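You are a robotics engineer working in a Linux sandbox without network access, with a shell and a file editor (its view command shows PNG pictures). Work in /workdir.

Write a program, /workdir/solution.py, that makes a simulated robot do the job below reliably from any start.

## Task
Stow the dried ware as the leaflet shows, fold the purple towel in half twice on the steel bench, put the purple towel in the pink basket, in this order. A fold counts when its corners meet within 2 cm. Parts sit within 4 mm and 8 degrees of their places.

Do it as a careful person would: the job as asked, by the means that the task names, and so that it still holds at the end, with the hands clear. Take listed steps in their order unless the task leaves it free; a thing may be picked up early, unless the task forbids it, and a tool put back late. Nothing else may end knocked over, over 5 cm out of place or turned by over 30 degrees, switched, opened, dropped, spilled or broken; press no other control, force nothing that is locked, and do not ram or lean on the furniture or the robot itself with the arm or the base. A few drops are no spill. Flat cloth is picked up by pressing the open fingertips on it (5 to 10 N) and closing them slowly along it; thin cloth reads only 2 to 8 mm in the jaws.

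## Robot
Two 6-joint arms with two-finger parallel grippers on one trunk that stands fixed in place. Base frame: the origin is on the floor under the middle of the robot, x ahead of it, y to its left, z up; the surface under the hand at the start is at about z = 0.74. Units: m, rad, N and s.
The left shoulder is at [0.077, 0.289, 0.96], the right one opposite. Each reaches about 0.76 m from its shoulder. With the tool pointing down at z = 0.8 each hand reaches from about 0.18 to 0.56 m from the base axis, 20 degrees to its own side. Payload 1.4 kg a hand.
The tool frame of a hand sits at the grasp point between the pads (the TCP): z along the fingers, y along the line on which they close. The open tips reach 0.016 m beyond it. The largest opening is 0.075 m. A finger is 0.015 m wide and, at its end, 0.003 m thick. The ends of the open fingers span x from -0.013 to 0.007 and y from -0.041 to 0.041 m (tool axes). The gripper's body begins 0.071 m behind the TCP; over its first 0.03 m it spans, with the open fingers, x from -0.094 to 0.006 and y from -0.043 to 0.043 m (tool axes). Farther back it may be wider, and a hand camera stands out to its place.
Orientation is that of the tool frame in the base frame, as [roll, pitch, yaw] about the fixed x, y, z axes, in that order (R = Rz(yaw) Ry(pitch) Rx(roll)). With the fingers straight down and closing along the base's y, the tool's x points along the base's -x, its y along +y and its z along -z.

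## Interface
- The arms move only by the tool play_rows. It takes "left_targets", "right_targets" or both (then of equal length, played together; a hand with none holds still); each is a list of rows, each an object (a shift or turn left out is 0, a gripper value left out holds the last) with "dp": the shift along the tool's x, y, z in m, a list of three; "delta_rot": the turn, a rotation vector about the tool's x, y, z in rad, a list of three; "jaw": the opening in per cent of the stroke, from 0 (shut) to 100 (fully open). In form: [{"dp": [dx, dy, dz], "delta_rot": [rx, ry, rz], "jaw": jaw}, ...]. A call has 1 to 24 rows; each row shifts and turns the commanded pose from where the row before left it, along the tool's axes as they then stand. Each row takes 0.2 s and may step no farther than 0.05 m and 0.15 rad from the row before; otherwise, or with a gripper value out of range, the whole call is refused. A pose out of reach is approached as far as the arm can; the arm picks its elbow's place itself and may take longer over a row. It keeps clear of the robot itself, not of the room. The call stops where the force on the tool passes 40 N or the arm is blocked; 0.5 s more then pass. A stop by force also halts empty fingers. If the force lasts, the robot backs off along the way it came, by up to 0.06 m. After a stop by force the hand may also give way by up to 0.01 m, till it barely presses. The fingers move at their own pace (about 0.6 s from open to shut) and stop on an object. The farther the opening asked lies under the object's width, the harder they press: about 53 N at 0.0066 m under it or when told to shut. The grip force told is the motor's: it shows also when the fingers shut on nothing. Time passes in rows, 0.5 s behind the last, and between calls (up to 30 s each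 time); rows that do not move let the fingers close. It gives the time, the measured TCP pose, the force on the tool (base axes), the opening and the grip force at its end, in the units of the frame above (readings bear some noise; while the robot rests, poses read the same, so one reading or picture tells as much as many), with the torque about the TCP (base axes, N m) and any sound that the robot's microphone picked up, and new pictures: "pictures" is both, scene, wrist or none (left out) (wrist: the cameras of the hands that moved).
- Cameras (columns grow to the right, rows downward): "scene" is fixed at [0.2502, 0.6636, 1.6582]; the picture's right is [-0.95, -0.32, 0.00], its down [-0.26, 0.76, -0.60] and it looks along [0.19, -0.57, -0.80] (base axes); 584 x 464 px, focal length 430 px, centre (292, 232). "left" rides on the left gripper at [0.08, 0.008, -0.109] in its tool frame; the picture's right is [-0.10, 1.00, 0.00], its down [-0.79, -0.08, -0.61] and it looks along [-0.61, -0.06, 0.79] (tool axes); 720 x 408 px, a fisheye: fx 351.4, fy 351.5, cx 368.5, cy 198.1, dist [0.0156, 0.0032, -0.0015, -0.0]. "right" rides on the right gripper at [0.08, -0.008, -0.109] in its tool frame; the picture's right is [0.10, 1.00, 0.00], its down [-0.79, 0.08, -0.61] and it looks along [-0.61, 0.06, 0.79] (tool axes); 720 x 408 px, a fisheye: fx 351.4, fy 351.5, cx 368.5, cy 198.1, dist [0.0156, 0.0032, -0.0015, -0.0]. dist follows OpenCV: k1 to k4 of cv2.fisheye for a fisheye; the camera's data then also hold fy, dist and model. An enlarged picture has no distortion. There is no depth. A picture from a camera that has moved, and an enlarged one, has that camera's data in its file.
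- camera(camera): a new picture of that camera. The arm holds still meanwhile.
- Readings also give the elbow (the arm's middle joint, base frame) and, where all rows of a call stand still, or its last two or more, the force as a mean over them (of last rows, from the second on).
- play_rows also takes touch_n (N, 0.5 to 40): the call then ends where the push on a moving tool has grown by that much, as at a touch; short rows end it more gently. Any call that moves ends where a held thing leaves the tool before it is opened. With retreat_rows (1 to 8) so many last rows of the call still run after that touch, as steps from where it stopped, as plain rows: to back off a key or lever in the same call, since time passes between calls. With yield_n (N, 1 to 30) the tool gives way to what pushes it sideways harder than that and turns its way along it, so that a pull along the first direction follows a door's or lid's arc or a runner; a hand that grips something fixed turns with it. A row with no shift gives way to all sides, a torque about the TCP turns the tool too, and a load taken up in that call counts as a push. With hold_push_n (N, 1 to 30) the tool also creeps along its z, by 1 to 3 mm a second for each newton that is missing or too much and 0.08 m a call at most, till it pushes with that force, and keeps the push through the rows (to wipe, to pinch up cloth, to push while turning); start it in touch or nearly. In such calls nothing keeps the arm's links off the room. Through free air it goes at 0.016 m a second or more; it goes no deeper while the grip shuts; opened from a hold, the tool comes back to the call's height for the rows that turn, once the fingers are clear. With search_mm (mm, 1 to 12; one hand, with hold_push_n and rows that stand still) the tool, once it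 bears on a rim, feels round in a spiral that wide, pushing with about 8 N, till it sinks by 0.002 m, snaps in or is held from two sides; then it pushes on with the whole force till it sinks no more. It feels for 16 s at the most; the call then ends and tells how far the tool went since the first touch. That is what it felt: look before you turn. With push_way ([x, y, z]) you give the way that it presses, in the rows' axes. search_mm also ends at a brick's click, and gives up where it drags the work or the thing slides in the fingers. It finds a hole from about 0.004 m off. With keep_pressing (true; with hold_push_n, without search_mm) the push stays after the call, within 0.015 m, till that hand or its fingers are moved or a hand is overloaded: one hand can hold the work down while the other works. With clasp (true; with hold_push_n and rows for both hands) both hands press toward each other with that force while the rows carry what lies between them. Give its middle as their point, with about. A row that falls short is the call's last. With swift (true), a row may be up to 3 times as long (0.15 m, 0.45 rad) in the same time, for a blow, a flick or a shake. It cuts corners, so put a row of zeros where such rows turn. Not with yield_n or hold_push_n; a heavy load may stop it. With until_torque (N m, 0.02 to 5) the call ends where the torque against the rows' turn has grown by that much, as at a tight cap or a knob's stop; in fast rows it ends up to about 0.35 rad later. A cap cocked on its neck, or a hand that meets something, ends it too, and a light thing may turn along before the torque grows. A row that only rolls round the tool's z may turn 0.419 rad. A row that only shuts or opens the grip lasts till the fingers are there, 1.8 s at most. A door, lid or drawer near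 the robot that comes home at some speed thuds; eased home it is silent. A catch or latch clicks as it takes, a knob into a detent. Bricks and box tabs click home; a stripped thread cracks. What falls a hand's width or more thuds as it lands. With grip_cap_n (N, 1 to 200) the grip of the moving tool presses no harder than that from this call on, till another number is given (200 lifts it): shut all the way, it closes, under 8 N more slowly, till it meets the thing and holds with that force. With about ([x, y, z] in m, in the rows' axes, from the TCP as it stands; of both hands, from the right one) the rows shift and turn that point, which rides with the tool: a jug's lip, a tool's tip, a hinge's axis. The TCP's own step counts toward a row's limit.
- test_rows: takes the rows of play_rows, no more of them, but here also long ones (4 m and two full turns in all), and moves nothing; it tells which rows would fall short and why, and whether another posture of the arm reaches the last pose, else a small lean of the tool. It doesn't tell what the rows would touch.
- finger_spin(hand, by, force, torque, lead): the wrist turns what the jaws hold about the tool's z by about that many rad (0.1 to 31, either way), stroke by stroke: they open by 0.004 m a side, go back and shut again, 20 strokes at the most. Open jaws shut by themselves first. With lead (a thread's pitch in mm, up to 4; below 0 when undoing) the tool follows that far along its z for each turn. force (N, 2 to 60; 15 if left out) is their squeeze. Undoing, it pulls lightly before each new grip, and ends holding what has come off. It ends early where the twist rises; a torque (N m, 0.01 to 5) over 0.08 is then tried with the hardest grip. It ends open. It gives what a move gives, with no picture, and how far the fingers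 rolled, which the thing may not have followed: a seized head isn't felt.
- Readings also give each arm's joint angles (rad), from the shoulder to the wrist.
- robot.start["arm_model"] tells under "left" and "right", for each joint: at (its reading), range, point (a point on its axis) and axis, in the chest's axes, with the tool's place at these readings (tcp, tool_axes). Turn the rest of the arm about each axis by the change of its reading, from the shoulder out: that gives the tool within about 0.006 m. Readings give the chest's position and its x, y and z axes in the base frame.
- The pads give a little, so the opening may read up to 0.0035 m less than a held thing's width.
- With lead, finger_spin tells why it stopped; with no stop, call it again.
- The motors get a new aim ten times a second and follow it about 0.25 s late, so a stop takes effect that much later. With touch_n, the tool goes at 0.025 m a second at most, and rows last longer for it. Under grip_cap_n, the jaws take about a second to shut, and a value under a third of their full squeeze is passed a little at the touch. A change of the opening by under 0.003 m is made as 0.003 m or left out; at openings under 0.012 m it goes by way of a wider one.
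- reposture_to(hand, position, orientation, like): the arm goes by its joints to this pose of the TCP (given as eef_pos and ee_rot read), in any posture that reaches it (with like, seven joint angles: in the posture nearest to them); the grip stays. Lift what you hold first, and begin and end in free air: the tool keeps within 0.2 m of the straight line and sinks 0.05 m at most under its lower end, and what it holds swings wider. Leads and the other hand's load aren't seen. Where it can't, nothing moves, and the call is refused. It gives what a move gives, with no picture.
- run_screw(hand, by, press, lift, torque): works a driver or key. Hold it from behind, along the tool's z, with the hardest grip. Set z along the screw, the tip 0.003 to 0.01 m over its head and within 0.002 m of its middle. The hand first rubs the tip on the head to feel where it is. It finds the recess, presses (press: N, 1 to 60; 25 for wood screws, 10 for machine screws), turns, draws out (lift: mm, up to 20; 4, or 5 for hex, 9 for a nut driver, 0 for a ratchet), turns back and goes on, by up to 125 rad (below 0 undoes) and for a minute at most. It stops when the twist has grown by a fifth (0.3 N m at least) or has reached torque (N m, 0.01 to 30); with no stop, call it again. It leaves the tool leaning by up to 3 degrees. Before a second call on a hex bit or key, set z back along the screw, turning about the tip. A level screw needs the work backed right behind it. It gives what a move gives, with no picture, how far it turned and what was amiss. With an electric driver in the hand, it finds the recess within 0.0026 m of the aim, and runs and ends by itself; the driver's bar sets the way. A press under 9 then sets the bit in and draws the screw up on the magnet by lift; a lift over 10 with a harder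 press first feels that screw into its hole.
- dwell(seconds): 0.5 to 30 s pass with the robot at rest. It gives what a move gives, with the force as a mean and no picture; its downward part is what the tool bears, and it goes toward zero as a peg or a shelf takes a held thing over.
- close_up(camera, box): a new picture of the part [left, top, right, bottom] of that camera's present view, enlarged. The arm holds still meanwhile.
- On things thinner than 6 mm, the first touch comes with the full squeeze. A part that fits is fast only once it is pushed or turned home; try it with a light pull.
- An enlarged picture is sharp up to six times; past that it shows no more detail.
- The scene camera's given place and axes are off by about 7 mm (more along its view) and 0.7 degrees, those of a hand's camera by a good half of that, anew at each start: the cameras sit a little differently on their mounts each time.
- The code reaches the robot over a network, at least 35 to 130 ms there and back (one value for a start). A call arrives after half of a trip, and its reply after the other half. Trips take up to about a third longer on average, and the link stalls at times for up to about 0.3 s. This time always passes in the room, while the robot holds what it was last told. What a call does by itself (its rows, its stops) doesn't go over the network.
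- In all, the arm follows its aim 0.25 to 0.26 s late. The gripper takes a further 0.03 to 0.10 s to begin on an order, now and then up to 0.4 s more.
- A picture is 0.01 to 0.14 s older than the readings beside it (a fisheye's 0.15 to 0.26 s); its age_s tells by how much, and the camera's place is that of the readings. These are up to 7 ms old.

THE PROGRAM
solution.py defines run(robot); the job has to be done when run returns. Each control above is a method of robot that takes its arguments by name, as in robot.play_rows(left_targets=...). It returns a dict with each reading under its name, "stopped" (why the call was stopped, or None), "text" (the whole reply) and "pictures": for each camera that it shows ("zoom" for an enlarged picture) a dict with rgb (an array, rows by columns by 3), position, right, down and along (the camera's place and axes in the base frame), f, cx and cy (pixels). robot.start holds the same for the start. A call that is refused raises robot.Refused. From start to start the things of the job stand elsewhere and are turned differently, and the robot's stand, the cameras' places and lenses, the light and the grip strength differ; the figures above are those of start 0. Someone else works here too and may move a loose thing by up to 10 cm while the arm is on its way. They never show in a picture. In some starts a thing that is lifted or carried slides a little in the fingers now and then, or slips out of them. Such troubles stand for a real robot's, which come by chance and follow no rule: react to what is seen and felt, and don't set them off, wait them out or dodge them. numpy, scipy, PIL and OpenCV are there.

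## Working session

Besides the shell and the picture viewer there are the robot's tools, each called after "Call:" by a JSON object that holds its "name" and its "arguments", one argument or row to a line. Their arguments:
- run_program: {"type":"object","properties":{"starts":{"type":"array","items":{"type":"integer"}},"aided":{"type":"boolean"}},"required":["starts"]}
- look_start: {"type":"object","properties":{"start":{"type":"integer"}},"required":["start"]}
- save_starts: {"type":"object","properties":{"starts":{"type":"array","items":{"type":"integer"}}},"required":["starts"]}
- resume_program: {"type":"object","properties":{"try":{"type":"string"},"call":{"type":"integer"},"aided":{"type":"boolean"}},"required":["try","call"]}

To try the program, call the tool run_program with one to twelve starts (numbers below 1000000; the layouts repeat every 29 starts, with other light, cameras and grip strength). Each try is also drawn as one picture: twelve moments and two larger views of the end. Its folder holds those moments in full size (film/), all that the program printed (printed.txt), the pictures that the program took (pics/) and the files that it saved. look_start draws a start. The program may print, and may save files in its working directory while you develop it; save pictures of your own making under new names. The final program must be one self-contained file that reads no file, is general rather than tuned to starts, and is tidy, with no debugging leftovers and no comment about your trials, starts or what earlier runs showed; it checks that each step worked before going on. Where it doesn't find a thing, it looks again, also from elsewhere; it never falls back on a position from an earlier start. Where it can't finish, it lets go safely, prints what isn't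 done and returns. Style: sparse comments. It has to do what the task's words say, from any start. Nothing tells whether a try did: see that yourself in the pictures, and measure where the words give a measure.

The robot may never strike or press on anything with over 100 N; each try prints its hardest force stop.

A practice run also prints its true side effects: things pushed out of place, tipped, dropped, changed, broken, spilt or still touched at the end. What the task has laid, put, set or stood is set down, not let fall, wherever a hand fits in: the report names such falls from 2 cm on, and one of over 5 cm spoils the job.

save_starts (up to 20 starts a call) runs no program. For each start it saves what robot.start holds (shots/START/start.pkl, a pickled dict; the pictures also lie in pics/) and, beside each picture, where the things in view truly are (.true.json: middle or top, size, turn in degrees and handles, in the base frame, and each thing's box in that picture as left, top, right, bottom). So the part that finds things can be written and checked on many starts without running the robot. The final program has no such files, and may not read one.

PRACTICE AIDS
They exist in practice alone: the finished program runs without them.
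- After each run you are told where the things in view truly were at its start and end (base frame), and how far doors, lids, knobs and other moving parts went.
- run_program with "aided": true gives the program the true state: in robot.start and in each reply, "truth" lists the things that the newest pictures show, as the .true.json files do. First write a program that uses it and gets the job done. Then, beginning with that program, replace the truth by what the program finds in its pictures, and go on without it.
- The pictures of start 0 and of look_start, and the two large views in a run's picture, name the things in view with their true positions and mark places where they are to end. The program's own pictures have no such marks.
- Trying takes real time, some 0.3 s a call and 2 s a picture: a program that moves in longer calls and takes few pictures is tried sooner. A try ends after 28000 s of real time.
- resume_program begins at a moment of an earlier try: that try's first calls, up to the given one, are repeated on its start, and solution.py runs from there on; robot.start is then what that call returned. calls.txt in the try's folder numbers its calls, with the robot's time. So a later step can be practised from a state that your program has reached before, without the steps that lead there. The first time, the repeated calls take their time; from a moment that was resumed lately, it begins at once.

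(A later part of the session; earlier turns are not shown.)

```bash
cd /workdir; awk '/DONE2/{f=1} f' runs/088_start177/log.txt | cut -c1-260 | head -90; echo; grep -n FINAL runs/088_start170/log.txt | cut -c1-300
```

```text
DONE2 (43 -138 155|-5,73) (41 -218 155|-3,73) (41 -298 155|0,73) 824.0 wall 1269
checkpoint room3 493
 828.7 see 418 -129 1 | 390 -33 1 | 281 3 2 | 323 -245 5 open 0.45 top 54 gap 0.0 0.0
   GAPS 
   box [ 0.346  -0.1175  0.74  ] 93 244 197 fill 0.657
   hems [1.0, 10.37]
   pinches [(0, 12, 0.0), (-10, 12, 0.08)]
   hover [-2.6  0.7  0. ]
   hover [-0.   0.7  0. ]
   STOP play_rows stopped in row 8 (left hand): the held thing left the tool; the commanded pose is now the measured one
 846.3 pinched 417 -131 1 | 391 -33 1 | 296 -8 2 | 332 -239 4 open 0.41 top 54 gap 2.7 2.7
   far [ 0.4124 -0.1106  0.743 ] 0.25 short 1
   REL far A(413 -266 2) B(420 4 15)
   REL seen [ 412. -265.    3.  417.    3.   18.] len 268
 869.0   pressed 422 -113 3 | 423 148 12 | 391 152 14 | 385 -109 5 open 0.48 top 29 gap 2.7 2.7
 872.6   opened 422 -111 3 | 424 148 7 | 419 151 27 | 412 -109 23 open 0.48 top 27 gap 45.3 45.3
 879.8 see 421 -117 2 | 424 148 7 | 424 151 20 | 421 -118 11 open 0.49 top 27 gap 0.0 0.0
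   GAPS AD(0 -1 9) BC(0 3 13)
   box [0.3562 0.0177 0.74  ] 88 271 140 fill 0.948
   REL true A(421 -271 2) B(424 -6 7) C(424 -3 20) D(421 -272 11)
   REL rim err 0.3 yaw 0/0.0 at -1
   REL edge [-4.3 -6.4] [410. 368.]
slide [0.3567 0.016  0.743 ] [0.3612 0.0366 0.743 ] 1.967277526943505 0.0 left -135 0
 896.7   pressed 421 -117 2 | 424 148 7 | 424 151 20 | 421 -118 11 open 0.49 top 27 gap 75.0 0.0
   slid [ 2.  -3.9]
   slid [ 1.7 -0.1]
 906.6 see 431 -97 2 | 425 145 2 | 426 157 16 | 430 -98 11 open 0.46 top 35 gap 0.0 0.0
   GAPS AD(-1 -1 9) BC(1 12 14)
   box [0.3621 0.0336 0.74  ] 89 267 142 fill 0.912
   REL true A(431 -251 2) B(425 -9 2) C(426 3 16) D(430 -252 11)
   REL rim err 0.2 yaw 0/-0.0 at -1
   REL edge [-0.1  0.1] [414. 372.]
slide [0.362  0.0289 0.743 ] [0.3638 0.0432 0.743 ] 0.8376693726477669 0.0 left -135 0
 922.9   pressed 431 -97 2 | 425 145 2 | 426 157 16 | 430 -98 11 open 0.46 top 35 gap 75.0 0.0
   slid [ 2.4 -4.9]
   slid [ 1.5 -1.4]
 932.6 see 435 -83 2 | 424 147 4 | 426 159 14 | 435 -84 11 open 0.47 top 43 gap 0.0 0.0
   GAPS AD(0 -1 9) BC(2 12 10)
   box [0.3647 0.0477 0.74  ] 90 267 141 fill 0.880
   REL true A(435 -237 2) B(424 -7 4) C(426 5 14) D(435 -238 11)
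   REL rim err 0.2 yaw 0/-0.0 at -1
   REL edge [1.6 2.9] [415. 373.]
slide [0.3639 0.0384 0.743 ] [0.3632 0.0501 0.743 ] -0.31994542470482656 0.0 left -135 0
 948.2   pressed 435 -83 2 | 424 147 4 | 426 159 14 | 435 -84 11 open 0.47 top 43 gap 74.4 0.0
   slid [ 2.4 -4.3]
   slid [ 1.9 -0.4]
 958.0 see 434 -72 2 | 422 148 2 | 424 169 11 | 433 -73 11 open 0.46 top 44 gap 0.0 0.0
   GAPS AD(-1 -1 9) BC(2 21 9)
   box [0.3643 0.0574 0.74  ] 90 264 143 fill 0.866
   REL true A(434 -226 2) B(422 -6 2) C(424 15 11) D(433 -227 11)
   REL rim err 0.1 yaw 0/-0.0 at -1
   REL edge [11.9  9.9] [416. 374.]
   REL before A(60 -226 2) B(48 -6 2) C(50 15 11) D(59 -227 11)
   REL rim err 0.1 yaw 0/-0.0 at -1
   REL in [1.5 3.5 8.3] [-0.8  2.7  7.3]
   REL rim err 4.5 yaw 0/-0.0 at -8
   REL shut A(60 -226 2) B(46 -36 3) C(39 17 5) D(60 -227 11)
   REL gap 3.3 [ 1.6 -5.6 22. ]
   REL hung A(68 80 65) B(44 96 253) C(39 113 282) D(63 64 69)
 993.5   carried 445 129 2 | 421 -21 61 | 415 -6 91 | 451 111 1 open 0.32 top 115 gap 3.0 0.0
   REL laid A(69 -23 2) B(50 -173 60) C(43 -159 91) D(76 -41 1)
   REL true A(444 -16 2) B(419 -34 53) C(414 -14 82) D(451 -34 1)
   REL rim err -2.4 yaw 0/0.4 at -8
   REL edge [-16.6  -9.3] [421. 401.]
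   REL hung A(70 87 64) B(44 96 251) C(40 113 280) D(68 66 68)
1010.3   carried 443 138 4 | 422 -12 57 | 415 5 89 | 446 129 1 open 0.32 top 113 gap 3.0 0.0
   REL laid A(67 -14 4) B(50 -162 59) C(43 -147 91) D(71 -23 1)
   REL true A(442 -6 4) B(420 -35 51) C(414 -14 79) D(446 -15 1)
   REL rim err -3.1 yaw 0/0.4 at -8
   REL edge [-7.9 -7. ] [421. 401.]
   REL hung A(70 85 62) B(45 96 250) C(40 114 280) D(69 66 68)
1026.0   carried 442 139 4 | 422 -1 57 | 415 17 89 | 446 129 1 open 0.30 top 114 gap 3.0 0.0
   REL laid A(67 -13 4) B(47 -153 57) C(40 -135 89) D(71 -23 1)
   REL true A(442 -6 4) B(420 -37 51) C(413 -13 80) D(446 -16 1)
   REL rim err -1.6 yaw 0/-0.3 at -8
   REL edge [-8.1 -6.8] [421. 401.]
   REL hung A(69 79 60) B(45 95 249) C(39 115 278) D(67 61 67)
1040.6   carried 440 139 3 | 422 6 56 | 415 27 90 | 445 127 1 open 0.29 top 114 gap 3.0 0.0
   REL laid A(65 -13 3) B(50 -145 56) C(43 -126 91) D(70 -24 1)
   REL true A(440 -5 3) B(421 -36 51) C(414 -11 79) D(445 -16 1)
   REL rim err -3.2 yaw 0/0.3 at -8
   REL edge [-6.9 -5.7] [421. 401.]
   REL depth 17.5 15.5 ahead -3.5
1047.4   carried 440 138 3 | 418 95 7 | 410 140 3 | 445 127 1 open 0.25 top 38 gap 3.0 0.0
   REL tips A(65 14 3) B(43 -30 7) C(35 16 3) D(70 2 1)
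1058.3 see 440 141 4 | 419 97 7 | 411 143 3 | 445 129 1 open 0.26 top 38 gap 0.0 0.0
   GAPS AB(-21 -44 3) AC(-29 2 -1) AD(5 -12 -3) BC(-8 46 -4) BD(26 32 -6) CD(34 -14 -2)
   box [0.3682 0.0875 0.74  ] 177 149 135 fill 0.846
   REL true A(440 -8 4) B(419 -52 7) C(411 -6 3) D(445 -20 1)
   REL rim err -0.6 yaw 0/0.4 at -8

348:   FINAL B(-7 3 4) C(-4 1 11) D(-4 -4 -3) top 30 MAX 15 [0.1527 0.1376] [0.076 0.077]
350:   FINAL B(-6 4 3) C(-3 2 9) D(-4 -4 -3) top 28 MAX 13 [0.2991 0.1931] [0.2103 0.1198]
```

```bash
cd /workdir; cat src/g_shape.py src/g_towel.py
```

```text
SIDE = 0.275
AHEAD, ASIDE = vec(1, 0, 0), vec(0, 1, 0)


def straight(points):
    """The middle of some points, the direction from the first to the last, and how far they stray from that line."""
    middle = points.mean(0)
    way = np.linalg.svd(points - middle, full_matrices=False)[2][0]
    return middle, way * np.sign(way @ (points[-1] - points[0])), np.abs(np.cross(points - middle, way)[:, 2]).max()


def crossing(a, way_a, b, way_b):
    return a + way_a * np.cross(b - a, way_b)[2] / (np.cross(way_a, way_b)[2] + 1e-12)


class Corner:
    """A corner of an outline, with the edges that leave it clockwise and anticlockwise."""

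    def __init__(self, shape, index):
        (a, self.back, stray_a), (b, self.forth, stray_b) = (
            straight(shape.outline.take(index + s * np.arange(5, 29), 0, mode="wrap")) for s in (-1, 1))
        self.index, self.p = index, crossing(a, self.back, b, self.forth)
        self.angle = np.degrees(np.arccos(np.clip(self.back @ self.forth, -1, 1)))
        self.blunt = np.linalg.norm(shape.outline - self.p, axis=1).min()
        self.stray = max(stray_a, stray_b)
        self.raised = (np.linalg.norm(shape.disputed - self.p, axis=1) < 0.025).sum() * Shape.CELL ** 2 / 0.05
        self.doubt = abs(self.angle - 90) / 40 + (self.blunt + self.stray + self.raised) / 0.012


class Shape:
    """The patch of a colour on a level: what some pictures show in that colour, and none in another."""

    CELL, HALF = 0.001, 300

    def __init__(self, views, around, colour=purple, z=BENCH + 0.003):
        self.origin = at(around, z) - self.HALF * self.CELL * vec(1, 1, 0)
        cells = self.places(np.dstack(np.indices((2 * self.HALF,) * 2)))
        yes, no = np.zeros((2, *cells.shape[:2]), bool)
        for view in views:
            u = view.project(cells)
            seen = view.sees(u) & (sample(view.room, u) > 0)
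            coloured = sample(colour(view.rgb).astype(np.float32), u) > 0.5
            yes, no = yes | (seen & coloured), no | (seen & ~coloured)
        patch = cv2.morphologyEx((yes & ~no).astype(np.uint8), cv2.MORPH_CLOSE, np.ones((3, 3)))
        outline = max(cv2.findContours(patch, cv2.RETR_EXTERNAL, cv2.CHAIN_APPROX_NONE)[0], key=cv2.contourArea, default=None)
        self.area = 0.0 if outline is None else cv2.contourArea(outline) * self.CELL ** 2
        if self.area < 0.001:
            raise Again("it is not in view")
        filled = cv2.drawContours(np.zeros_like(patch), [outline], 0, 1, -1)
        self.middle = self.places(np.argwhere(filled).mean(0))
        self.disputed = self.places(np.argwhere(yes & no & (filled == 0)))
        outline = ndimage.gaussian_filter1d(outline[:, 0, ::-1].astype(float), 1.5, axis=0, mode="wrap")
        length = np.r_[0, np.linalg.norm(np.diff(outline, axis=0), axis=1).cumsum()]
        outline = np.c_[[np.interp(np.arange(0, length[-1]), length, v) for v in outline.T]].T
        self.sure = ndimage.maximum_filter(no, 5)[tuple(outline.round().astype(int).T)]
        self.outline = self.places(outline)

    def places(self, cells):
        return self.origin + self.CELL * cells @ np.eye(3)[:2]

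    def corners(self):
        """The outline's outward corners, anticlockwise."""
        before, after = (unit(np.roll(self.outline, 22 * s, 0) - np.roll(self.outline, 3 * s, 0)) for s in (1, -1))
        bend = np.arctan2(np.cross(after, before)[:, 2], -(before * after).sum(1))
        peaks = (bend > 0.8) & (bend == ndimage.maximum_filter1d(bend, 31, mode="wrap"))
        peaks &= ndimage.minimum_filter1d(self.sure, 45, mode="wrap")
        return [Corner(self, i) for i in np.flatnonzero(peaks)]

    def box(self):
        """The middle, axes and sides (the longer first) of the least rectangle around it."""
        middle, sides, angle = cv2.minAreaRect(self.outline[:, :2].astype(np.float32))
        return at(middle, BENCH), about(UP, angle + 90 * (sides[0] < sides[1])), np.sort(sides)[::-1]


CORNER_GAP, LAYER, WIDTH = 0.035, 0.0013, 0.272
NUDGED = vec(0.004, 0.008, 0.0005, 1e-5, 1e-5, 0.03)
HANG, BASKET, BASKET_RIM, BASKET_FLOOR = 0.295, 0.2, BENCH + 0.032, BENCH + 0.004
# How far the towel's left end should stand out over the tray's rim: when spread, and after the second fold.
OVER, FREE = 0.008, 0.014
# By the number of layers: how far from the corner they are clamped, the overhang that this needs, and the finger's reach under them.
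CLAMPS = {2: (0.062, (0.006, 0.019), 0.015), 4: (0.045, (0.009, 0.022), 0.028)}
# The hem's way over the first fold: ahead of its end, above it, and the fingers' tilt.
ARC = ((-0.108, 0.076, 0), (-0.062, 0.07, 3), (-0.025, 0.049, 6), (-0.003, 0.027, 8), (0.009, 0.011, 10), (0.017, 0, 10))


def tips(p, R):
    """The hand's pose that has the lower edge of the fingertips at p."""
    return p - R @ vec(np.clip(-0.025 * R[2, 0], -0.004, 0.004), 0, TIP), R


def rolled(roll, facing=-90):
    """Tool axes: the fingers, one over the other, point toward facing and a little to its left."""
    return about(UP, facing + 90) @ about(AHEAD, -roll) @ tool(0, 18)


def trunk_gap(p, R):
    return hand_points(p, R, 0.03)[1][:, 0].min() - 0.185


def awkward(arm, p, R):
    """How ill a place of the fingertips suits an arm: above 3 it cannot be taken."""
    pose = tips(p, R)
    spare = arm.spare(*pose)
    return max(0, 0.3 - spare) + 9 * (spare < 0.08) - 150 * min(0, trunk_gap(*pose))


class Pinch:
    """A pinch across the hem, by a corner; the hem runs along, the side edge inward."""

    def __init__(self, arm, corner, inward, along, swing, lean):
        along = unit(along + np.cross(inward, UP) * np.sign(np.cross(inward, UP) @ along))
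        inward = unit(inward - along * (inward @ along))
        self.arm, self.swing, self.lean = arm, swing, lean
        self.p, self.R = at(corner, BENCH + 0.002) + 0.0125 * inward + 0.014 * along, tool(bearing(along) + swing, lean)
        # Where on the cloth the inner finger takes hold.
        inner = self.p - corner + about(UP, swing) @ inward * CORNER_GAP / 2
        self.depth, self.margin = inner @ inward, inner @ along
        self.cost = awkward(arm, self.p, self.R) + (swing / 35) ** 2 + abs(lean - 12) / 50

    def hung(self, middle):
        """The fingertips' place and axes that hold the hem taut about a middle."""
        sign = self.arm.sign
        return middle + (SIDE / 2 - self.margin - 0.001) * sign * ASIDE, tool(np.clip(self.swing, -10, 10) - 90 * sign, 15)


class Hem:
    """Two neighbouring corners; the left hand is for the first."""

    def __init__(self, shape, first, second):
        self.shape, self.corners = shape, (first, second)
        self.middle, chord = (first.p + second.p) / 2, first.p - second.p
        self.yaw = wrap(bearing(chord) - 90)
        length = (second.index - first.index) % len(shape.outline) * Shape.CELL
        self.doubt = (first.doubt + second.doubt + abs(length - SIDE) / 0.03 + abs(self.yaw) / 150
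                      + 9 * (not 0.15 < np.linalg.norm(chord) < SIDE + 0.012))

    def pinches(self, arms, middle=None, spin=0.0, leans=(12, 2, 22)):
        """The best pinch for each hand, as the hem lies or after a slide."""
        R, middle = about(UP, spin), self.middle if middle is None else middle
        return [min((Pinch(arm, middle + R @ (c.p - self.middle), *(R @ e for e in (c.back, c.forth)[::arm.sign]), swing, lean)
                     for swing in range(-20, 21, 10) for lean in leans), key=lambda pinch: pinch.cost)
                for arm, c in zip(arms, self.corners)]


class Cloth(Job):
    """Looking at cloth, and pinching, carrying and sliding it."""

    def __init__(self, room):
        super().__init__(room)
        self.tray = max(room.all_of(TRAY), key=lambda tray: tray.p[1])
        self.far = min(room.stand.p[0] - 0.125, 0.48)
        self.lane = self.rim + OVER + 0.009 - SIDE / 2
        self.last_seen = at(np.median(room.cloth, axis=0) if len(room.cloth) else (self.far - 0.15, self.lane), BENCH)

    @property
    def rim(self):
        """Where the tray's rim runs beside the towel."""
        return self.tray.point(self.far - 0.12 - self.tray.p[0], -0.155, 0)[1]

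    def replace_tray(self, shift=0 * UP):
        """The tray is light: where a finger has pushed it, later pictures have to find its place anew."""
        things, old = self.room.things, self.tray
        self.tray = things[things.index(old)] = Thing(TRAY, old.p + shift, old.R, NUDGED)

    def overlook(self, place):
        """Both hands look at a place, from its two sides."""
        paths = {}
        for arm in self.body.arms:
            p = vec(np.clip(place[0] + 0.04, 0.3, self.far - 0.03), np.clip(place[1], -0.3, 0.15) + 0.2 * arm.sign, 0.96)
            paths[arm] = [arm.leaned(at(arm.p, max(arm.p[2], 0.9)), arm.R), arm.leaned(p, tool(-45 * arm.sign), 0.1)]
        self.body.move({arm: path[:1] for arm, path in paths.items()})
        self.body.move({arm: path[1:] for arm, path in paths.items()}, jaw=0, rest=3)
        return [self.room.look(arm) for arm in self.body.arms]

    def see(self):
        """The towel's whole outline."""
        sweep = [vec(x, self.lane + y, BENCH) for y in (0, 0.25, -0.25) for x in (0.3, self.far)]
        for place in [self.last_seen, *sweep]:
            views = []
            with suppress(Again):
                for again in range(3):
                    views += self.overlook(place)
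                    shape = Shape(views, place)
                    whole = shape.sure.mean() > 0.97
                    if whole and (again or dist(shape.middle, place) < 0.06):
                        self.last_seen = shape.middle
                        keep('see', self, views, shape)
                        return shape
                    place = shape.middle if whole else shape.outline[~shape.sure].mean(0)
        raise GiveUp("the towel was not found")

    def corner_near(self, views, p, within, z=0.003):
        """The corner at a place, from the first picture that shows it clearly."""
        found = []
        for view in views:
            with suppress(Again):
                shape = Shape([view], p, z=BENCH + z)
                keep('corner', self, [view], shape)
                found += sorted((c for c in shape.corners() if dist(c.p, p) < within), key=lambda c: dist(c.p, p) + 0.005 * c.doubt)[:1]
            if found and found[-1].doubt < 0.8:
                break
        if not found:
            raise Again("a corner is not where it should be")
        return min(found, key=lambda c: c.doubt)

    def sighted(self, views, p):
        """A raised corner, where the pictures' rays to it meet."""
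        rays = [unit(self.corner_near([view], p, 0.04, 0.01).p - view.p) for view in views]
        across = [np.eye(3) - np.outer(ray, ray) for ray in rays]
        return np.linalg.solve(sum(across), sum(M @ view.p for M, view in zip(across, views)))

    def hover(self, places, gap):
        """places: {arm: (fingertips' place, axes)}. Brings the open hands near them, and looks."""
        poses = {arm: tips(p + 0.03 * UP - 0.04 * R[:, 2], R) for arm, (p, R) in places.items()}
        self.body.move({arm: [(at(p, 0.86), R), (p, R)] for arm, (p, R) in poses.items()}, jaw=gap, rest=3)
        return [self.room.look(arm) for arm in places]

    def press(self, places, thick, push):
        """Sets the open fingertips on the cloth; gives the options that keep them pressed."""
        body, poses = self.body, {arm: tips(p + (0.012 + thick) * UP, R) for arm, (p, R) in places.items()}
        body.move({arm: [pose] for arm, pose in poses.items()}, step=0.02, rest=1)
        for arm, pose in poses.items():
            body.trim(arm, *pose, 0.0015, 1)
        body.move({arm: [(arm.goal()[0] - (0.012 + 0.7 * thick) * UP, None)] for arm in poses}, step=0.005)
        options = {"hold_push_n": push, "push_way": unit(sum(-R[2] for _, R in places.values())).tolist()}
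        body.play({arm: [{}] * 4 for arm in poses}, **options)
        return options

    def pinch(self, places, thick=0.0, push=6, drift=0 * UP):
        """Presses, and closes the fingers slowly along the cloth; the hand follows by drift per metre of gap."""
        options = self.press(places, thick, push)
        for _ in range(4):
            gap = max(arm.gap for arm in places)
            with suppress(Again):
                self.body.grip(list(places), 0, int(gap / 0.004) + 1, drift * gap, **options)
                break
        tlog('pinched', self.body.reply, self.room)

    def slide_jaws(self, arm, gap, still, **options):
        """Brings the jaws to a gap; the finger that lies toward still keeps its place."""
        side = arm.R[:, 1] * np.sign(arm.R[:, 1] @ still)
        for _ in range(3):
            with suppress(Again):
                change = arm.gap - gap
                return self.body.grip([arm], gap, int(abs(change) / 0.004) + 1, side * change / 2, **options)

    def clamp(self, corner, edge, layers, skew=0.0):
        """The left hand takes all layers flat between its fingers, where they stand out over the tray's rim. Its lower finger
        gets deeper under them by pushing the rim ahead. Gives the place of the fingertips on the cloth."""
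        body, arm, (inset, _, bite) = self.body, self.body.left, CLAMPS[layers]
        here, wide = vec(corner[0] - inset, self.rim, BENCH), 0.04 + 0.005 * layers
        push = np.clip(self.rim + bite - edge, 0.001 * (layers - 2), 0.004 * layers - 0.0005)

        def pose(out, z, gap=wide, roll=64):
            """By the place of the lower fingertip."""
            R = rolled(roll, skew - 90)
            return here + vec(0, out, z) - R @ vec(0.002, gap / 2 + 0.002, TIP), R

        self.park(body.right)
        self.travel(arm, *pose(0.055, 0.03), 0.88, jaw=wide, rest=3)
        self.room.look(arm)
        here[1], out = self.rim, 0.0095 - push
        rel('before', here, self, AHEAD, ASIDE, 'ABCD'); trayerr(self)
        body.go(arm, *pose(0.035, 0.0072), step=0.01, rest=1)
        body.trim(arm, *pose(0.035, 0.0062), 0.001, 1)
        body.shift(arm, (out - 0.035) * ASIDE, step=0.004, rest=1)
        body.trim(arm, *pose(out, 0.0062), 0.002, 1)
        self.replace_tray(min(0, (arm.p - pose(0.006, 0)[0])[1]) * ASIDE)
        log('   REL in', ((arm.p - pose(0, 0)[0]) * 1e3).round(1), arm.force); trayerr(self)
        body.go(arm, *pose(out, 0.015), step=0.003)
        stages = np.linspace((out, 0.015, wide, 64), (out - 0.006, 0.015, 0, 52), 13)[1:]
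        with suppress(Again):
            body.play({arm: [arm.row_to(arm.chain.pose(arm.solve(*pose(*stage))[0]), stage[2]) for stage in stages] + [{}]})
        rel('shut', here, self, AHEAD, ASIDE, 'ABCD'); log('   REL gap %.1f' % (1e3 * arm.gap), ((arm.p + TIP * arm.R[:, 2] - here) * 1e3).round(1))
        if arm.gap < (layers - 0.5) * LAYER:
            self.slip_off(arm, ASIDE)
            raise Again("not all layers are in the fingers")
        return arm.p + TIP * arm.R[:, 2]

    def slip_off(self, arm, way):
        """Opens, and draws the lower finger out from under the cloth."""
< truncated lines 284-348 >
...f.lane + y, BENCH), spin) for x in (0.3, 0.32) for y in (-0.03, 0, 0.03)
                  for spin in np.arange(-30, 31, 10) - hem.yaw]
        middle, spin = min(places, key=lambda o: sum(p.cost for p in hem.pinches(self.body.arms, *o, (12,)))
                           + 2 * dist(o[0], hem.middle) + abs(o[1]) / 200)
        end = middle + about(UP, spin) @ (hem.shape.middle - hem.middle)
        self.slide(hem.shape.middle, end, np.clip(spin, -90, 90))

    def lay_half(self, pinches, aside=0.0, step=0.02):
        """Hangs the towel free, and lays its lower half down."""
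        tops = {p.arm: p.hung(vec(self.far, self.lane + aside, BENCH + HANG)) for p in pinches}
        self.carry({arm: [(top - 0.04 * AHEAD, R), (top, R)] for arm, (top, R) in tops.items()}, step=0.025, rest=5)
        self.carry({arm: [(at(top, BENCH + 0.006) + vec(-(0.252 + 0.005 * (arm.sign > 0)) * np.sin(t), 0, 0.25 * np.cos(t)), R)
                          for t in np.radians([8, 22, 36, 50, 64])] for arm, (top, R) in tops.items()}, step=step, rest=3)

    def lay_out(self, pinches):
        """Lifts the towel by its hem and lays half of it down, its left edge over the rim; gives the two corners that lie."""
        tops, flat = [p.hung(vec(self.far, self.lane, BENCH + HANG)) for p in pinches], True
        self.carry({p.arm: [(p.p + 0.01 * UP, p.R), (p.p + 0.03 * UP, p.R)] for p in pinches}, step=0.01)
        self.body.anchor(self.body.arms)
        self.carry({p.arm: [(p.p + vec(0.03, 0, 0.07), p.R), (at((p.p + top) / 2, 0.93), blend((top, p.R), (top, R), 0.5)[1])]
                    for p, (top, R) in zip(pinches, tops)}, step=0.025, rest=0)
        for attempt in range(8):
            if not flat:
                # A corner that has caught on the rim keeps its crease till it has lain flat, beside the rim or beyond it.
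                self.lay_half(pinches, (0.026, -0.028)[attempt % 2])
            self.lay_half(pinches, step=0.02 if flat else 0.045)
            views, middle = [self.room.snap(arm) for arm in self.body.arms], vec(self.far - 0.06, self.lane, BENCH)
            flat = False
            with suppress(Again):
                right = self.corner_near(views[::-1], middle - WIDTH / 2 * ASIDE, 0.06)
                short = self.rim + OVER - WIDTH - right.p[1]
                log('   far', right.p, round(right.doubt, 2), 'short %.0f' % (short * 1e3))
                rel('far', vec(0, self.rim, 0), self, AHEAD, ASIDE, 'AB')
                self.lane += (0.8 if attempt == 0 else 0.6) * short
                left = self.sighted(views, right.p + WIDTH * ASIDE)
                log('   REL seen', ((np.array([right.p, left]) - (0, self.rim, BENCH)) * 1e3).round().ravel(), 'len %.0f' % (1e3 * dist(left, right.p)))
                flat = right.doubt < 1.3 and abs(dist(left, right.p) - WIDTH) < 0.009
                if flat and abs(short) < 0.0035 + 0.001 * attempt:
                    return at(left, BENCH), at(right.p, BENCH)
        raise Again("the towel does not lie flat")

    def first_fold(self, hem):
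        """Tells whether it folded the towel, or had to slide it first."""
        arms, pinches = self.body.arms, hem.pinches(self.body.arms)
        log('   pinches', [(p.swing, p.lean, round(float(p.cost), 2)) for p in pinches])
        if max(p.cost for p in pinches) > 0.8:
            self.arrange(hem)
            return False
        views = self.hover({p.arm: (p.p, p.R) for p in pinches}, CORNER_GAP)
        for view, corner in zip(views, hem.corners):
            seen = self.corner_near([view], corner.p, 0.012).p
            log('   hover', ((seen - corner.p) * 1e3).round(1))
            corner.p = (corner.p + seen) / 2
        pinches = hem.pinches(arms)
        self.pinch({p.arm: (p.p, p.R) for p in pinches})
        if max(arm.gap for arm in arms) > 3 * LAYER:
            raise Again("too much cloth is in the fingers")
        self.fold_over(pinches, self.lay_out(pinches))
        return True

    def fold_over(self, pinches, ends):
        """Lays the hem on the two corners that lie; the left one lies higher, on the rim."""
        arms, side = self.body.arms, unit(ends[0] - ends[1])
        way, paths = np.cross(side, UP), {}
        for p, end, height, short in zip(pinches, ends, (0.023, 0.014), (0.018, 0.01)):
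            end = at(end, BENCH + height) - (p.depth + short) * way + (0.003 - p.margin * p.arm.sign) * side
            paths[p.arm] = [(end + x * way + z * UP, about(side, -tilt) @ p.arm.R) for x, z, tilt in ARC]
        self.carry(paths)
        # The inner fingers pin the cloth while the hem unfolds.
        options = self.press({arm: (path[-1][0] - 0.012 * UP, path[-1][1]) for arm, path in paths.items()}, 0.002, 4)
        tlog('  pressed', self.body.reply, self.room)
        self.body.grip(arms, 0.045, 10, 0.021 * way, **options)
        self.body.play({arm: [{}] * 2 for arm in arms}, **options)
        tlog('  opened', self.body.reply, self.room)
        self.body.move({arm: [(arm.goal()[0] + 0.05 * UP, None)] for arm in arms}, step=0.01)
        self.body.anchor(arms)
        self.last_seen = (ends[0] + ends[1]) / 2 - SIDE / 4 * way

    def edges(self, view, *xs):
        """Where the towel's far edge crosses the rim, and how far its left end stands out at some places; by a picture
        from over the rim, where height does not mislead."""
        shape = Shape([view], vec(xs[0], self.rim, BENCH), z=BENCH + 0.016)
        keep('edge', self, [view], shape)
        outline = shape.outline[shape.sure]
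        strips = [outline[abs(outline[:, 0] - x) < 0.01, 1] for x in xs]
        if not all(map(len, strips)):
            raise Again("the towel's end is not seen")
        rel('true', vec(0, self.rim, 0), self, AHEAD, ASIDE, 'ABCD'); trayerr(self)
        out = [y[y > y.max() - 0.006].mean() for y in strips]
        log('   REL edge', ((np.array(out) - self.rim) * 1e3).round(1), (np.array(xs) * 1e3).round())
        return outline[abs(outline[:, 1] - self.rim) < 0.003, 0].max(initial=0), *out

    def clampable(self, shape, layers):
        """The left end's far corner, its edge where it is clamped, and its skew, if it stands out over the rim by the right
        amount; else slides it so."""
        arm, (_, axes, _), (inset, (least, most), _) = self.body.left, shape.box(), CLAMPS[layers]
        skew = wrap(2 * bearing(axes[:, 0]) - 180) / 2 * (layers == 2)
        x = shape.outline[shape.outline[:, 1] > shape.outline[:, 1].max() - 0.06, 0].max()
        if abs(skew) > 30 or abs(shape.outline[:, 1].max() - self.rim) > 0.12:
            raise GiveUp("the folded towel is out of place")
        self.travel(arm, vec(x - 0.085, self.rim + 0.008, 0.9), tool(), jaw=OPEN, rest=3)
        view = self.room.snap(arm)
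        self.room.refit([view], self.tray, (16, 10, 6, 3))
        _, corner, edge = self.edges(self.room.take_in(view), x - 0.02, x - inset)
        if least < edge - self.rim < most and abs(skew) < 6:
            return vec(x, corner, BENCH), edge, skew
        short, pivot = self.rim + (least + most) / 2 - edge, vec(x - inset, edge, BENCH)
        # The cloth lags behind the fingers.
        short = 1.25 * short if short < 0 else short + 0.001 * layers
        self.slide(shape.middle, pivot + short * ASIDE + about(UP, -skew) @ (shape.middle - pivot), -skew)

    def second_fold(self, corner, edge, skew):
        """The left hand hangs the strip by its left end, lays the other end over the rim, and folds it back."""
        arm, held = self.body.left, self.clamp(corner, edge, 2, skew)
        here, reach = vec(held[0], self.rim, BENCH), edge - held[1] - 0.201
        path = lambda origin, *stages: {arm: [(origin + vec(0, y, z), rolled(roll)) for y, z, roll in stages]}
        self.carry(path(here, (-0.005, 0.05, 50), (-0.03, 0.15, 40)), rest=0)
        for _ in range(4):
            self.carry(path(here, (-0.03, HANG, 30)), rest=0)
            self.carry(path(here, (0.085, HANG, 30)), step=0.015, rest=6)
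            rel('hung', here, self, AHEAD, ASIDE, 'ABCD')
            self.carry(path(here, (0.05, 0.255, 28), (-0.015, 0.225, 26), (-0.075, 0.19, 24), (-0.125, 0.14, 22), (reach, 0.1, 20)),
                       True, step=0.015)
            rel('laid', here, self, AHEAD, ASIDE, 'ABCD')
            self.carry(path(here, (-0.1, 0.115, 25), (-0.05, 0.1, 35)), step=0.014, rest=3)
            view = self.room.snap(arm)
            self.room.refit([view], self.tray, (16, 10, 6, 3))
            far, target, middle = self.edges(view, corner[0] - 0.015, corner[0] - 0.035)
            if 0.003 < middle - self.rim < 0.03:
                break
            reach += 0.5 * (self.rim + FREE - middle)
        ahead = 0.8 * np.clip(far - corner[0], 0, 0.025) - 0.0035
        end = vec(held[0] + ahead, target - 0.8 * (corner[1] - held[1]), BENCH + 0.023)
        log('   REL depth %.1f %.1f ahead %.1f' % ((corner[1] - held[1]) * 1e3, (edge - held[1]) * 1e3, ahead * 1e3))
        self.carry(path(end, (-0.03, 0.05, 50), (0, 0.022, 55), (0, 0, 55)), True, step=0.012)
        rel('tips', arm.p + TIP * arm.R[:, 2], self, AHEAD, ASIDE, 'ABCD')
        self.slip_off(arm, ASIDE)
        self.last_seen = end - SIDE / 4 * ASIDE

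    def folds_in(self, shape, made):
        """How many of the folds that were made the outline bears out."""
        _, _, (long, short) = shape.box()
        log('   box', shape.box()[0], round(bearing(shape.box()[1][:, 0])), '%.0f %.0f' % (long * 1e3, short * 1e3), 'fill %.3f' % (shape.area / long / short))
        if shape.area < 0.8 * long * short or short < 0.11:
            return 0
        return 2 if made == 2 and long < 0.175 else 1 if made and abs(long - SIDE) < 0.022 and short < 0.158 else 0

    def find_basket(self):
        """The basket's middle, the heading of its sides, and the pictures that show it."""
        arm = self.body.left
        for x, y in product((0.03, -0.15), (0.22, 0.05, 0.35)):
            place, views = self.room.stand.point(x, y, BASKET_RIM - BENCH), []
            with suppress(Again):
                for aside in (0, 15, -15):
                    views += filter(None, [self.view_of(arm, place, aside, 0.4)])
                    shape = Shape(views, place, pink, BASKET_RIM)
                    place, axes, sides = shape.box()
                    keep('basket', self, views, shape)
                    log('   basket', place, bearing(axes[:, 0]), sides, shape.sure.mean())
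                    if shape.sure.mean() > 0.8 and sides[1] > 0.18:
                        # The near wall's outside widens the outline; the far rim is true.
                        facing = (bearing(axes[:, 0]) + 45) % 90 - 45
                        return place + heading(facing) * (((shape.outline - place) @ heading(facing)).max() - BASKET / 2), facing, views
        raise GiveUp("the basket was not found")

    def stow(self, corner, edge, basket, facing):
        """Takes the folded towel by its open end, and lays it in the basket with the spine trailing."""
        arm, way = self.body.left, heading(facing)
        log('CYC before', own(self, -90))
        held = self.clamp(corner, edge, 4)
        self.carry({arm: [(held + vec(0, y, z), rolled(52)) for y, z in ((-0.01, 0.04), (-0.04, 0.11), (-0.04, 0.17))]}, step=0.015, rest=0)
        log('CYC up    ', own(self, -90), arm.gap)
        origin = at(basket + (SIDE / 4 - CLAMPS[4][0]) * np.cross(UP, way), BASKET_FLOOR)
        path = lambda *stages: {arm: [(origin + x * way + z * UP, rolled(roll, facing)) for x, z, roll in stages]}
        self.carry(path((-0.2, 0.185, 50)), step=0.025, angle=0.09, rest=3)
        keep('staged', self, [self.room.snap(arm)], None)
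        self.carry(path((0.05, 0.185, 50)), step=0.025, rest=4)
        keep('staged', self, [self.room.snap(arm)], None)
        self.carry(path((0.05, 0.135, 50), (0.03, 0.1, 50), (-0.005, 0.055, 46), (-0.033, 0.022, 42), (-0.04, 0.011, 42)), True, step=0.01)
        rel('down', basket, self, way, np.cross(UP, way), 'ABCD')
        self.slip_off(arm, -0.8 * way)
        rel('left', basket, self, way, np.cross(UP, way), 'ABCD')
        log('CYC after ', own(self, facing))

    def in_basket(self):
        """Makes sure that the towel lies folded within the basket; gives its outline and the basket's heading."""
        basket, facing, views = self.find_basket()
        shape = Shape(views, basket, z=BENCH + 0.02)
        keep('final', self, views, shape)
        log('   FINAL', own(self, facing), shape.box()[2], np.abs((shape.outline - basket) @ about(UP, facing))[:, :2].max(0))
        if np.abs((shape.outline - basket) @ about(UP, facing))[:, :2].max() > BASKET / 2 - 0.006 or shape.box()[2][0] > 0.17:
            raise GiveUp("the towel does not lie folded within the basket")
        return shape.outline, facing

    def pat(self, outline, facing):
        """Presses the corners flat, which the pinches have bent up."""
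        arm, inward = self.body.left, heading(facing - 45)
        p = at(outline[np.argmin(outline @ inward)], BASKET_FLOOR) + 0.015 * inward
        with suppress(Again):
            R = arm.leaned(*tips(p + 0.05 * UP, tool(facing, 15)), 0.08)[1]
            self.travel(arm, *tips(p + 0.06 * UP, R), 0.85, jaw=0.012, rest=1)
            self.press({arm: (p, R)}, 0.012, 4)
        self.body.shift(arm, 0.06 * UP, step=0.015)
        self.body.anchor([arm])

    def put_down(self):
        """After a mishap: lowers what is in the fingers, and lets go."""
        arms = [arm for arm in self.body.arms if 0.0008 < arm.gap < 0.015]
        for arm in self.body.arms:
            arm.aim = arm.read_pose()
        if arms:
            with suppress(Again):
                self.carry({arm: [(vec(max(arm.p[0] - 0.7 * (arm.p[2] - BENCH), 0.26), arm.p[1], BENCH + 0.012), arm.R)] for arm in arms})
        with suppress(Again):
            self.let_go([arm for arm in self.body.arms if arm.p[2] < 0.9] or self.body.arms, 0.04, 0.003 * UP)

    def run(self):
        folds = 0
        for _ in range(16):
            try:
                shape = self.see()
                folds = self.folds_in(shape, folds)
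                if folds == 2:
                    if end := self.clampable(shape, 4):
                        self.stow(*end[:2], *self.find_basket()[:2])
                        self.pat(*self.in_basket())
                        self.in_basket()
                        return
                elif folds == 1:
                    if end := self.clampable(shape, 2):
                        self.second_fold(*end)
                        folds = 2
                elif hem := self.hem_of(shape):
                    folds = self.first_fold(hem)
                else:
                    self.slide(shape.middle, vec(self.far - 0.13, self.lane - 0.02, BENCH), 30)
            except Again as why:
                log('   AGAIN', why)
                self.put_down()
        raise GiveUp("the towel could not be folded")
```

```bash
cd /workdir; sed -n 208,278p src/g_towel.py; grep -n "DONE2" runs/088_start177/log.txt; awk '/DONE2/{f=1} f' runs/088_start177/log.txt | cut -c1-200 | tail -n +90 | head -70
```

```text
    def slip_off(self, arm, way):
        """Opens, and draws the lower finger out from under the cloth."""
        self.slide_jaws(arm, 0.028, -UP)
        self.body.shift(arm, 0.02 * way + 0.002 * UP, step=0.005)
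        self.body.shift(arm, 0.04 * UP - 0.04 * arm.R[:, 2], step=0.014)

    def held_at(self, arm, p, R):
        """The pose with the fingertips at p, leaned no more than reach and trunk need."""
        poses = (tips(p, about(ASIDE, tilt) @ R) for tilt in range(0, 41, 4))
        pose = next((pose for pose in poses if trunk_gap(*pose) > 0), tips(p, R))
        for _ in range(2):
            pose = tips(p, arm.leaned(*pose, 0.07)[1])
        return pose

    def carry(self, paths, exact=False, **options):
        """paths: {arm: [(fingertips' place, axes), ...]}."""
        paths = {arm: [self.held_at(arm, *pose) for pose in path] for arm, path in paths.items()}
        self.body.move(paths, **{"step": 0.02, "jaw": 0, "rest": 1, **options})
        if exact: tlog('  carried', self.body.reply, self.room)
        if min(arm.gap for arm in paths) < 0.0008:
            raise Again("the towel is not in the fingers")
        for arm in paths if exact else ():
            self.body.trim(arm, *paths[arm][-1], 0.002, 1)

    def let_go(self, arms, gap, by, sweep=0 * UP):
        """Opens while the hands shift, so that the held edge has room to fall, and lifts them."""
        self.body.grip(arms, gap, 8, by)
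        tlog('  opened', self.body.reply, self.room)
        self.body.move({arm: [(arm.goal()[0] + sweep + 0.003 * UP, None), (arm.goal()[0] + sweep + 0.05 * UP, None)]
                        for arm in arms}, step=0.01)
        self.body.anchor(arms)

    def slide(self, start, end, spin):
        """Presses the open fingertips on the towel, and moves and turns it on the bench."""
        start, end = at(start, BENCH + 0.003), at(end, BENCH + 0.003)
        cost, arm, facing, lean = min(
            ((awkward(arm, start, tool(facing, lean)) + awkward(arm, end, tool(facing + spin, lean)) + lean / 100, arm, facing, lean)
             for arm in self.body.arms for facing in range(-135, 136, 15) for lean in (0, 12, 24)), key=lambda way: way[0])
        log('slide', start, end, spin, cost, arm.side, facing, lean)
        if cost > 3:
            raise Again("the towel is out of reach")
        self.park(self.other(arm))
        self.travel(arm, *tips(start + 0.07 * UP, tool(facing, lean)), jaw=OPEN)
        options = self.press({arm: (start, tool(facing, lean))}, 0.0, 5)
        tlog('  pressed', self.body.reply, self.room)
        goal = arm.p + tips(end, tool(facing + spin, lean))[0] - tips(start, tool(facing, lean))[0]
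        for _ in range(2):
            if dist(goal, arm.p) > 0.0015:
                self.body.go(arm, arm.goal()[0] + at(goal - arm.p, 0), tool(facing + spin, lean), step=0.008, angle=0.06, rest=2, **options)
            log('   slid', ((arm.p - goal) * 1e3).round(1)[:2])
        self.body.shift(arm, 0.07 * UP, step=0.015)
        self.body.anchor([arm])
        self.last_seen = end


class Folding(Cloth):
    """Spreads and folds the towel, and puts it in the basket."""

    def hem_of(self, shape):
        corners = [c for c in shape.corners() if c.doubt < 1.5]
        hem = min((Hem(shape, a, b) for a, b in product(corners, corners) if a is not b), key=lambda h: h.doubt, default=None)
        log('   hems', sorted(round(float(Hem(shape, a, b).doubt), 2) for a, b in product(corners, corners) if a is not b)[:3])
        return hem if hem and hem.doubt < 4 else None

    def arrange(self, hem):
        """Slides the towel to where both hands can take its hem."""
        places = [(vec(x, self.lane + y, BENCH), spin) for x in (0.3, 0.32) for y in (-0.03, 0, 0.03)
                  for spin in np.arange(-30, 31, 10) - hem.yaw]
        middle, spin = min(places, key=lambda o: sum(p.cost for p in hem.pinches(self.body.arms, *o, (12,)))
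                           + 2 * dist(o[0], hem.middle) + abs(o[1]) / 200)
        end = middle + about(UP, spin) @ (hem.shape.middle - hem.middle)
217:DONE2 (43 -138 155|-5,73) (41 -218 155|-3,73) (41 -298 155|0,73) 824.0 wall 1269
   REL rim err -0.6 yaw 0/0.4 at -8
   REL edge [-8.6 -8.7] [424. 399.]
slide [0.3666 0.085  0.743 ] [0.3666 0.1132 0.743 ] -0.0 0.0 left -135 0
1074.0   pressed 441 140 4 | 418 97 7 | 412 143 3 | 445 129 1 open 0.25 top 36 gap 75.0 0.0
   slid [  4.  -13.2]
   slid [ 2.7 -2.6]
1084.7 see 440 146 4 | 421 106 7 | 412 146 3 | 449 137 1 open 0.26 top 38 gap 0.0 0.0
   GAPS AB(-19 -40 3) AC(-28 0 -1) AD(9 -9 -3) BC(-9 40 -4) BD(28 31 -6) CD(37 -9 -2)
   box [0.3723 0.1006 0.74  ] 175 148 135 fill 0.823
   REL true A(440 -4 4) B(421 -44 7) C(412 -4 3) D(449 -13 1)
   REL rim err -1.5 yaw 0/0.1 at -5
   REL edge [-5.2 -0.6] [429. 404.]
slide [0.3684 0.0951 0.743 ] [0.3684 0.1153 0.743 ] -0.0 0.0 left -135 0
1101.2   pressed 440 146 4 | 421 107 7 | 412 146 3 | 449 137 1 open 0.25 top 40 gap 75.0 0.0
   slid [  2. -13.]
   slid [ 1.7 -4.7]
1111.5 see 440 152 4 | 421 115 7 | 412 152 3 | 450 145 1 open 0.26 top 38 gap 0.0 0.0
   GAPS AB(-19 -37 3) AC(-28 0 -1) AD(10 -7 -3) BC(-9 37 -4) BD(29 30 -6) CD(38 -7 -2)
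   box [0.3734 0.107  0.74  ] 175 148 137 fill 0.821
   REL true A(440 -1 4) B(421 -38 7) C(412 -1 3) D(450 -8 1)
   REL rim err -5.2 yaw 0/-0.0 at 1
   REL edge [1.9 7.3] [428. 403.]
slide [0.3687 0.1019 0.743 ] [0.3687 0.1141 0.743 ] -0.0 0.0 left -135 0
1127.6   pressed 440 150 4 | 420 113 7 | 412 150 3 | 450 142 1 open 0.25 top 40 gap 75.0 0.0
   slid [ 2.1 -7. ]
   slid [ 1.8 -4.5]
1137.5 see 440 151 4 | 417 114 7 | 413 151 4 | 451 143 1 open 0.26 top 38 gap 0.0 0.0
   GAPS AB(-23 -37 3) AC(-27 0 0) AD(11 -8 -3) BC(-4 37 -3) BD(34 29 -6) CD(38 -8 -3)
   box [0.3729 0.1102 0.74  ] 174 150 139 fill 0.809
   REL true A(440 -2 4) B(417 -39 7) C(413 -2 4) D(451 -10 1)
   REL rim err -4.4 yaw 0/-0.1 at 1
   REL edge [1.9 8.1] [431. 406.]
slide [0.3682 0.1045 0.743 ] [0.3682 0.116  0.743 ] -0.0 0.0 left -135 0
1153.6   pressed 440 150 4 | 416 113 7 | 413 150 4 | 452 142 1 open 0.26 top 40 gap 74.7 0.0
   slid [ 0.8 -7.4]
   slid [ 0.7 -5.5]
1163.5 see 441 151 4 | 414 116 7 | 413 150 4 | 453 142 1 open 0.27 top 39 gap 0.0 0.0
   GAPS AB(-27 -35 3) AC(-28 -1 0) AD(12 -9 -3) BC(-1 34 -3) BD(39 26 -6) CD(40 -8 -3)
   box [0.3727 0.1121 0.74  ] 173 152 142 fill 0.796
   hems [15.76, 16.33]
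slide [0.3678 0.1067 0.743 ] [0.35   0.0144 0.743 ] 30 0.0 left -135 0
1175.3   pressed 441 151 4 | 413 117 7 | 413 151 5 | 453 141 1 open 0.26 top 42 gap 74.7 0.0
   slid [0.  6.2]
   slid [0.2 3. ]
1186.4 see 395 94 4 | 386 58 7 | 363 113 4 | 410 90 1 open 0.28 top 31 gap 0.0 0.0
   GAPS AB(-9 -36 3) AC(-32 19 0) AD(15 -4 -3) BC(-23 55 -3) BD(24 32 -6) CD(47 -23 -3)
   box [0.3528 0.0262 0.74  ] 24 152 144 fill 0.869
   hems [3.03, 3.39, 15.5]
   pinches [(0, 12, 0.0), (-10, 12, 9.99)]
slide [0.3511 0.0241 0.743 ] [0.3129 0.0322 0.743 ] -60.413848332833425 0.0 left -90 0
1197.2   pressed 395 94 4 | 386 58 7 | 362 112 6 | 410 90 1 open 0.28 top 32 gap 74.4 0.0
   slid [ 5.8 -1.1]
   slid [ 4.1 -0.7]
1210.8 see 399 30 4 | 363 20 7 | 400 68 5 | 402 15 1 open 0.28 top 31 gap 0.0 0.0
   GAPS AB(-36 -10 3) AC(1 38 1) AD(3 -15 -3) BC(37 48 -2) BD(39 -5 -6) CD(2 -53 -4)
   box [0.3194 0.0328 0.74  ] 144 152 145 fill 0.869
   hems [3.18, 3.36, 4.53]
   pinches [(10, 12, 9.97), (10, 2, 0.28)]
slide [0.3169 0.0334 0.743 ] [0.3287 0.0367 0.743 ] 61.65534979477974 0.0 left -135 0
1222.5   pressed 399 30 4 | 363 20 5 | 399 67 3 | 403 15 1 open 0.28 top 29 gap 75.0 0.0
   slid [-1.9  2.7]
   slid [-1.8  2.7]
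1234.4 see 371 109 4 | 362 74 7 | 340 128 4 | 386 105 1 open 0.29 top 30 gap 0.0 0.0
   GAPS AB(-9 -35 3) AC(-31 19 0) AD(15 -4 -3) BC(-22 54 -3) BD(24 31 -6) CD(46 -23 -3)
   box [0.3278 0.0413 0.74  ] 24 153 144 fill 0.875
   hems [3.03, 3.36, 15.9]
   pinches [(0, 12, 0.0), (-10, 12, 9.9)]
slide [0.3264 0.0396 0.743 ] [0.3132 0.0322 0.743 ] -60.09912507567009 0.0 left -90 0
1245.6   pressed 371 110 4 | 362 74 8 | 338 128 6 | 386 105 1 open 0.28 top 31 gap 75.0 0.0
   slid [5.4 1.5]
```

```bash
cd /workdir; cat t60.py; ls runs/088_start177 runs/088_start177/film; cat runs/088_start177/printed.txt | tail -20 | cut -c1-200; cat t3.sh; cat t74.py
```

```text
import pickle,sys,numpy as np,glob
from off import *
run,a,b=sys.argv[1],float(sys.argv[2]),float(sys.argv[3]); sc=float(sys.argv[4]) if len(sys.argv)>4 else .5
r=Replay(run); ims=[];lab=[]; t=0
for i,(n,k,rep) in enumerate(r.calls):
    t=rep.get('time_s',t)
    if rep.get('pictures') and a<=t<=b:
        for c,p in r.full(i)['pictures'].items():
            ims.append(np.ascontiguousarray(p['rgb'][::-1,::-1,::-1])); lab.append('%d %.0f'%(i,t))
print(lab)
cv2.imwrite('v/a.png',mont(ims[:int(sys.argv[6]) if len(sys.argv)>6 else 12],int(sys.argv[5]) if len(sys.argv)>5 else 3,sc,lab))
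runs/088_start177:
calls.txt
film
film.png
log.txt
pics
printed.txt
room2.ck
room3.ck
shots.pkl
solution.py
tape.pkl

runs/088_start177/film:
00_0s.png
01_53s.png
02_92s.png
03_141s.png
04_201s.png
05_284s.png
06_440s.png
07_648s.png
08_845s.png
09_991s.png
10_1158s.png
11_1335s.png
Stopped, because the towel could not be folded. Not done: folding the towel and putting it in the basket.
#!/bin/bash
n=${1:-$(ls runs | tail -1 | cut -c1-3)}
for d in runs/${n}_*; do echo "== ${d:5}"; grep -E "${2:-DONE|END|AGAIN|STOP|CYC (bef|aft)|FINAL|^wall}" $d/log.txt | grep -v "held thing\|as much as was" | sed -e 's/^ *//' -e 's/GAPS //' -e 's/REL //' -e 's/CYC //' | cut -c1-${3:-190}; done; date
import glob,re,sys,numpy as np
for n in sys.argv[1:]:
  for d in sorted(glob.glob('runs/%s_*'%n)):
    if not glob.glob(d+'/log.txt'): continue
    L=open(d+'/log.txt').read().split('\n'); out=[]; lay=2; cmd=None
    for i,l in enumerate(L):
        if 'REL tips' in l: lay=4; out.append('| 4:')
        if 'REL edge' in l and not any('REL laid' in x for x in L[i-3:i]): out.append('e%.0f'%float(l.split('[')[1].split(']')[0].split()[1]))
        if l.startswith('slide'):
            v=[np.array(list(map(float,x.split()))) for x in re.findall(r'\[([^\]]*)\]',l)]; out.append('[%+.0f]'%((v[1][1]-v[0][1])*1e3))
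        if 'REL gap' in l: out.append('g'+l.split()[2])
        if 'CYC up' in l: out.append('up '+l.split('top')[1])
    if out: print(d[5:8],d[14:],*out)
```

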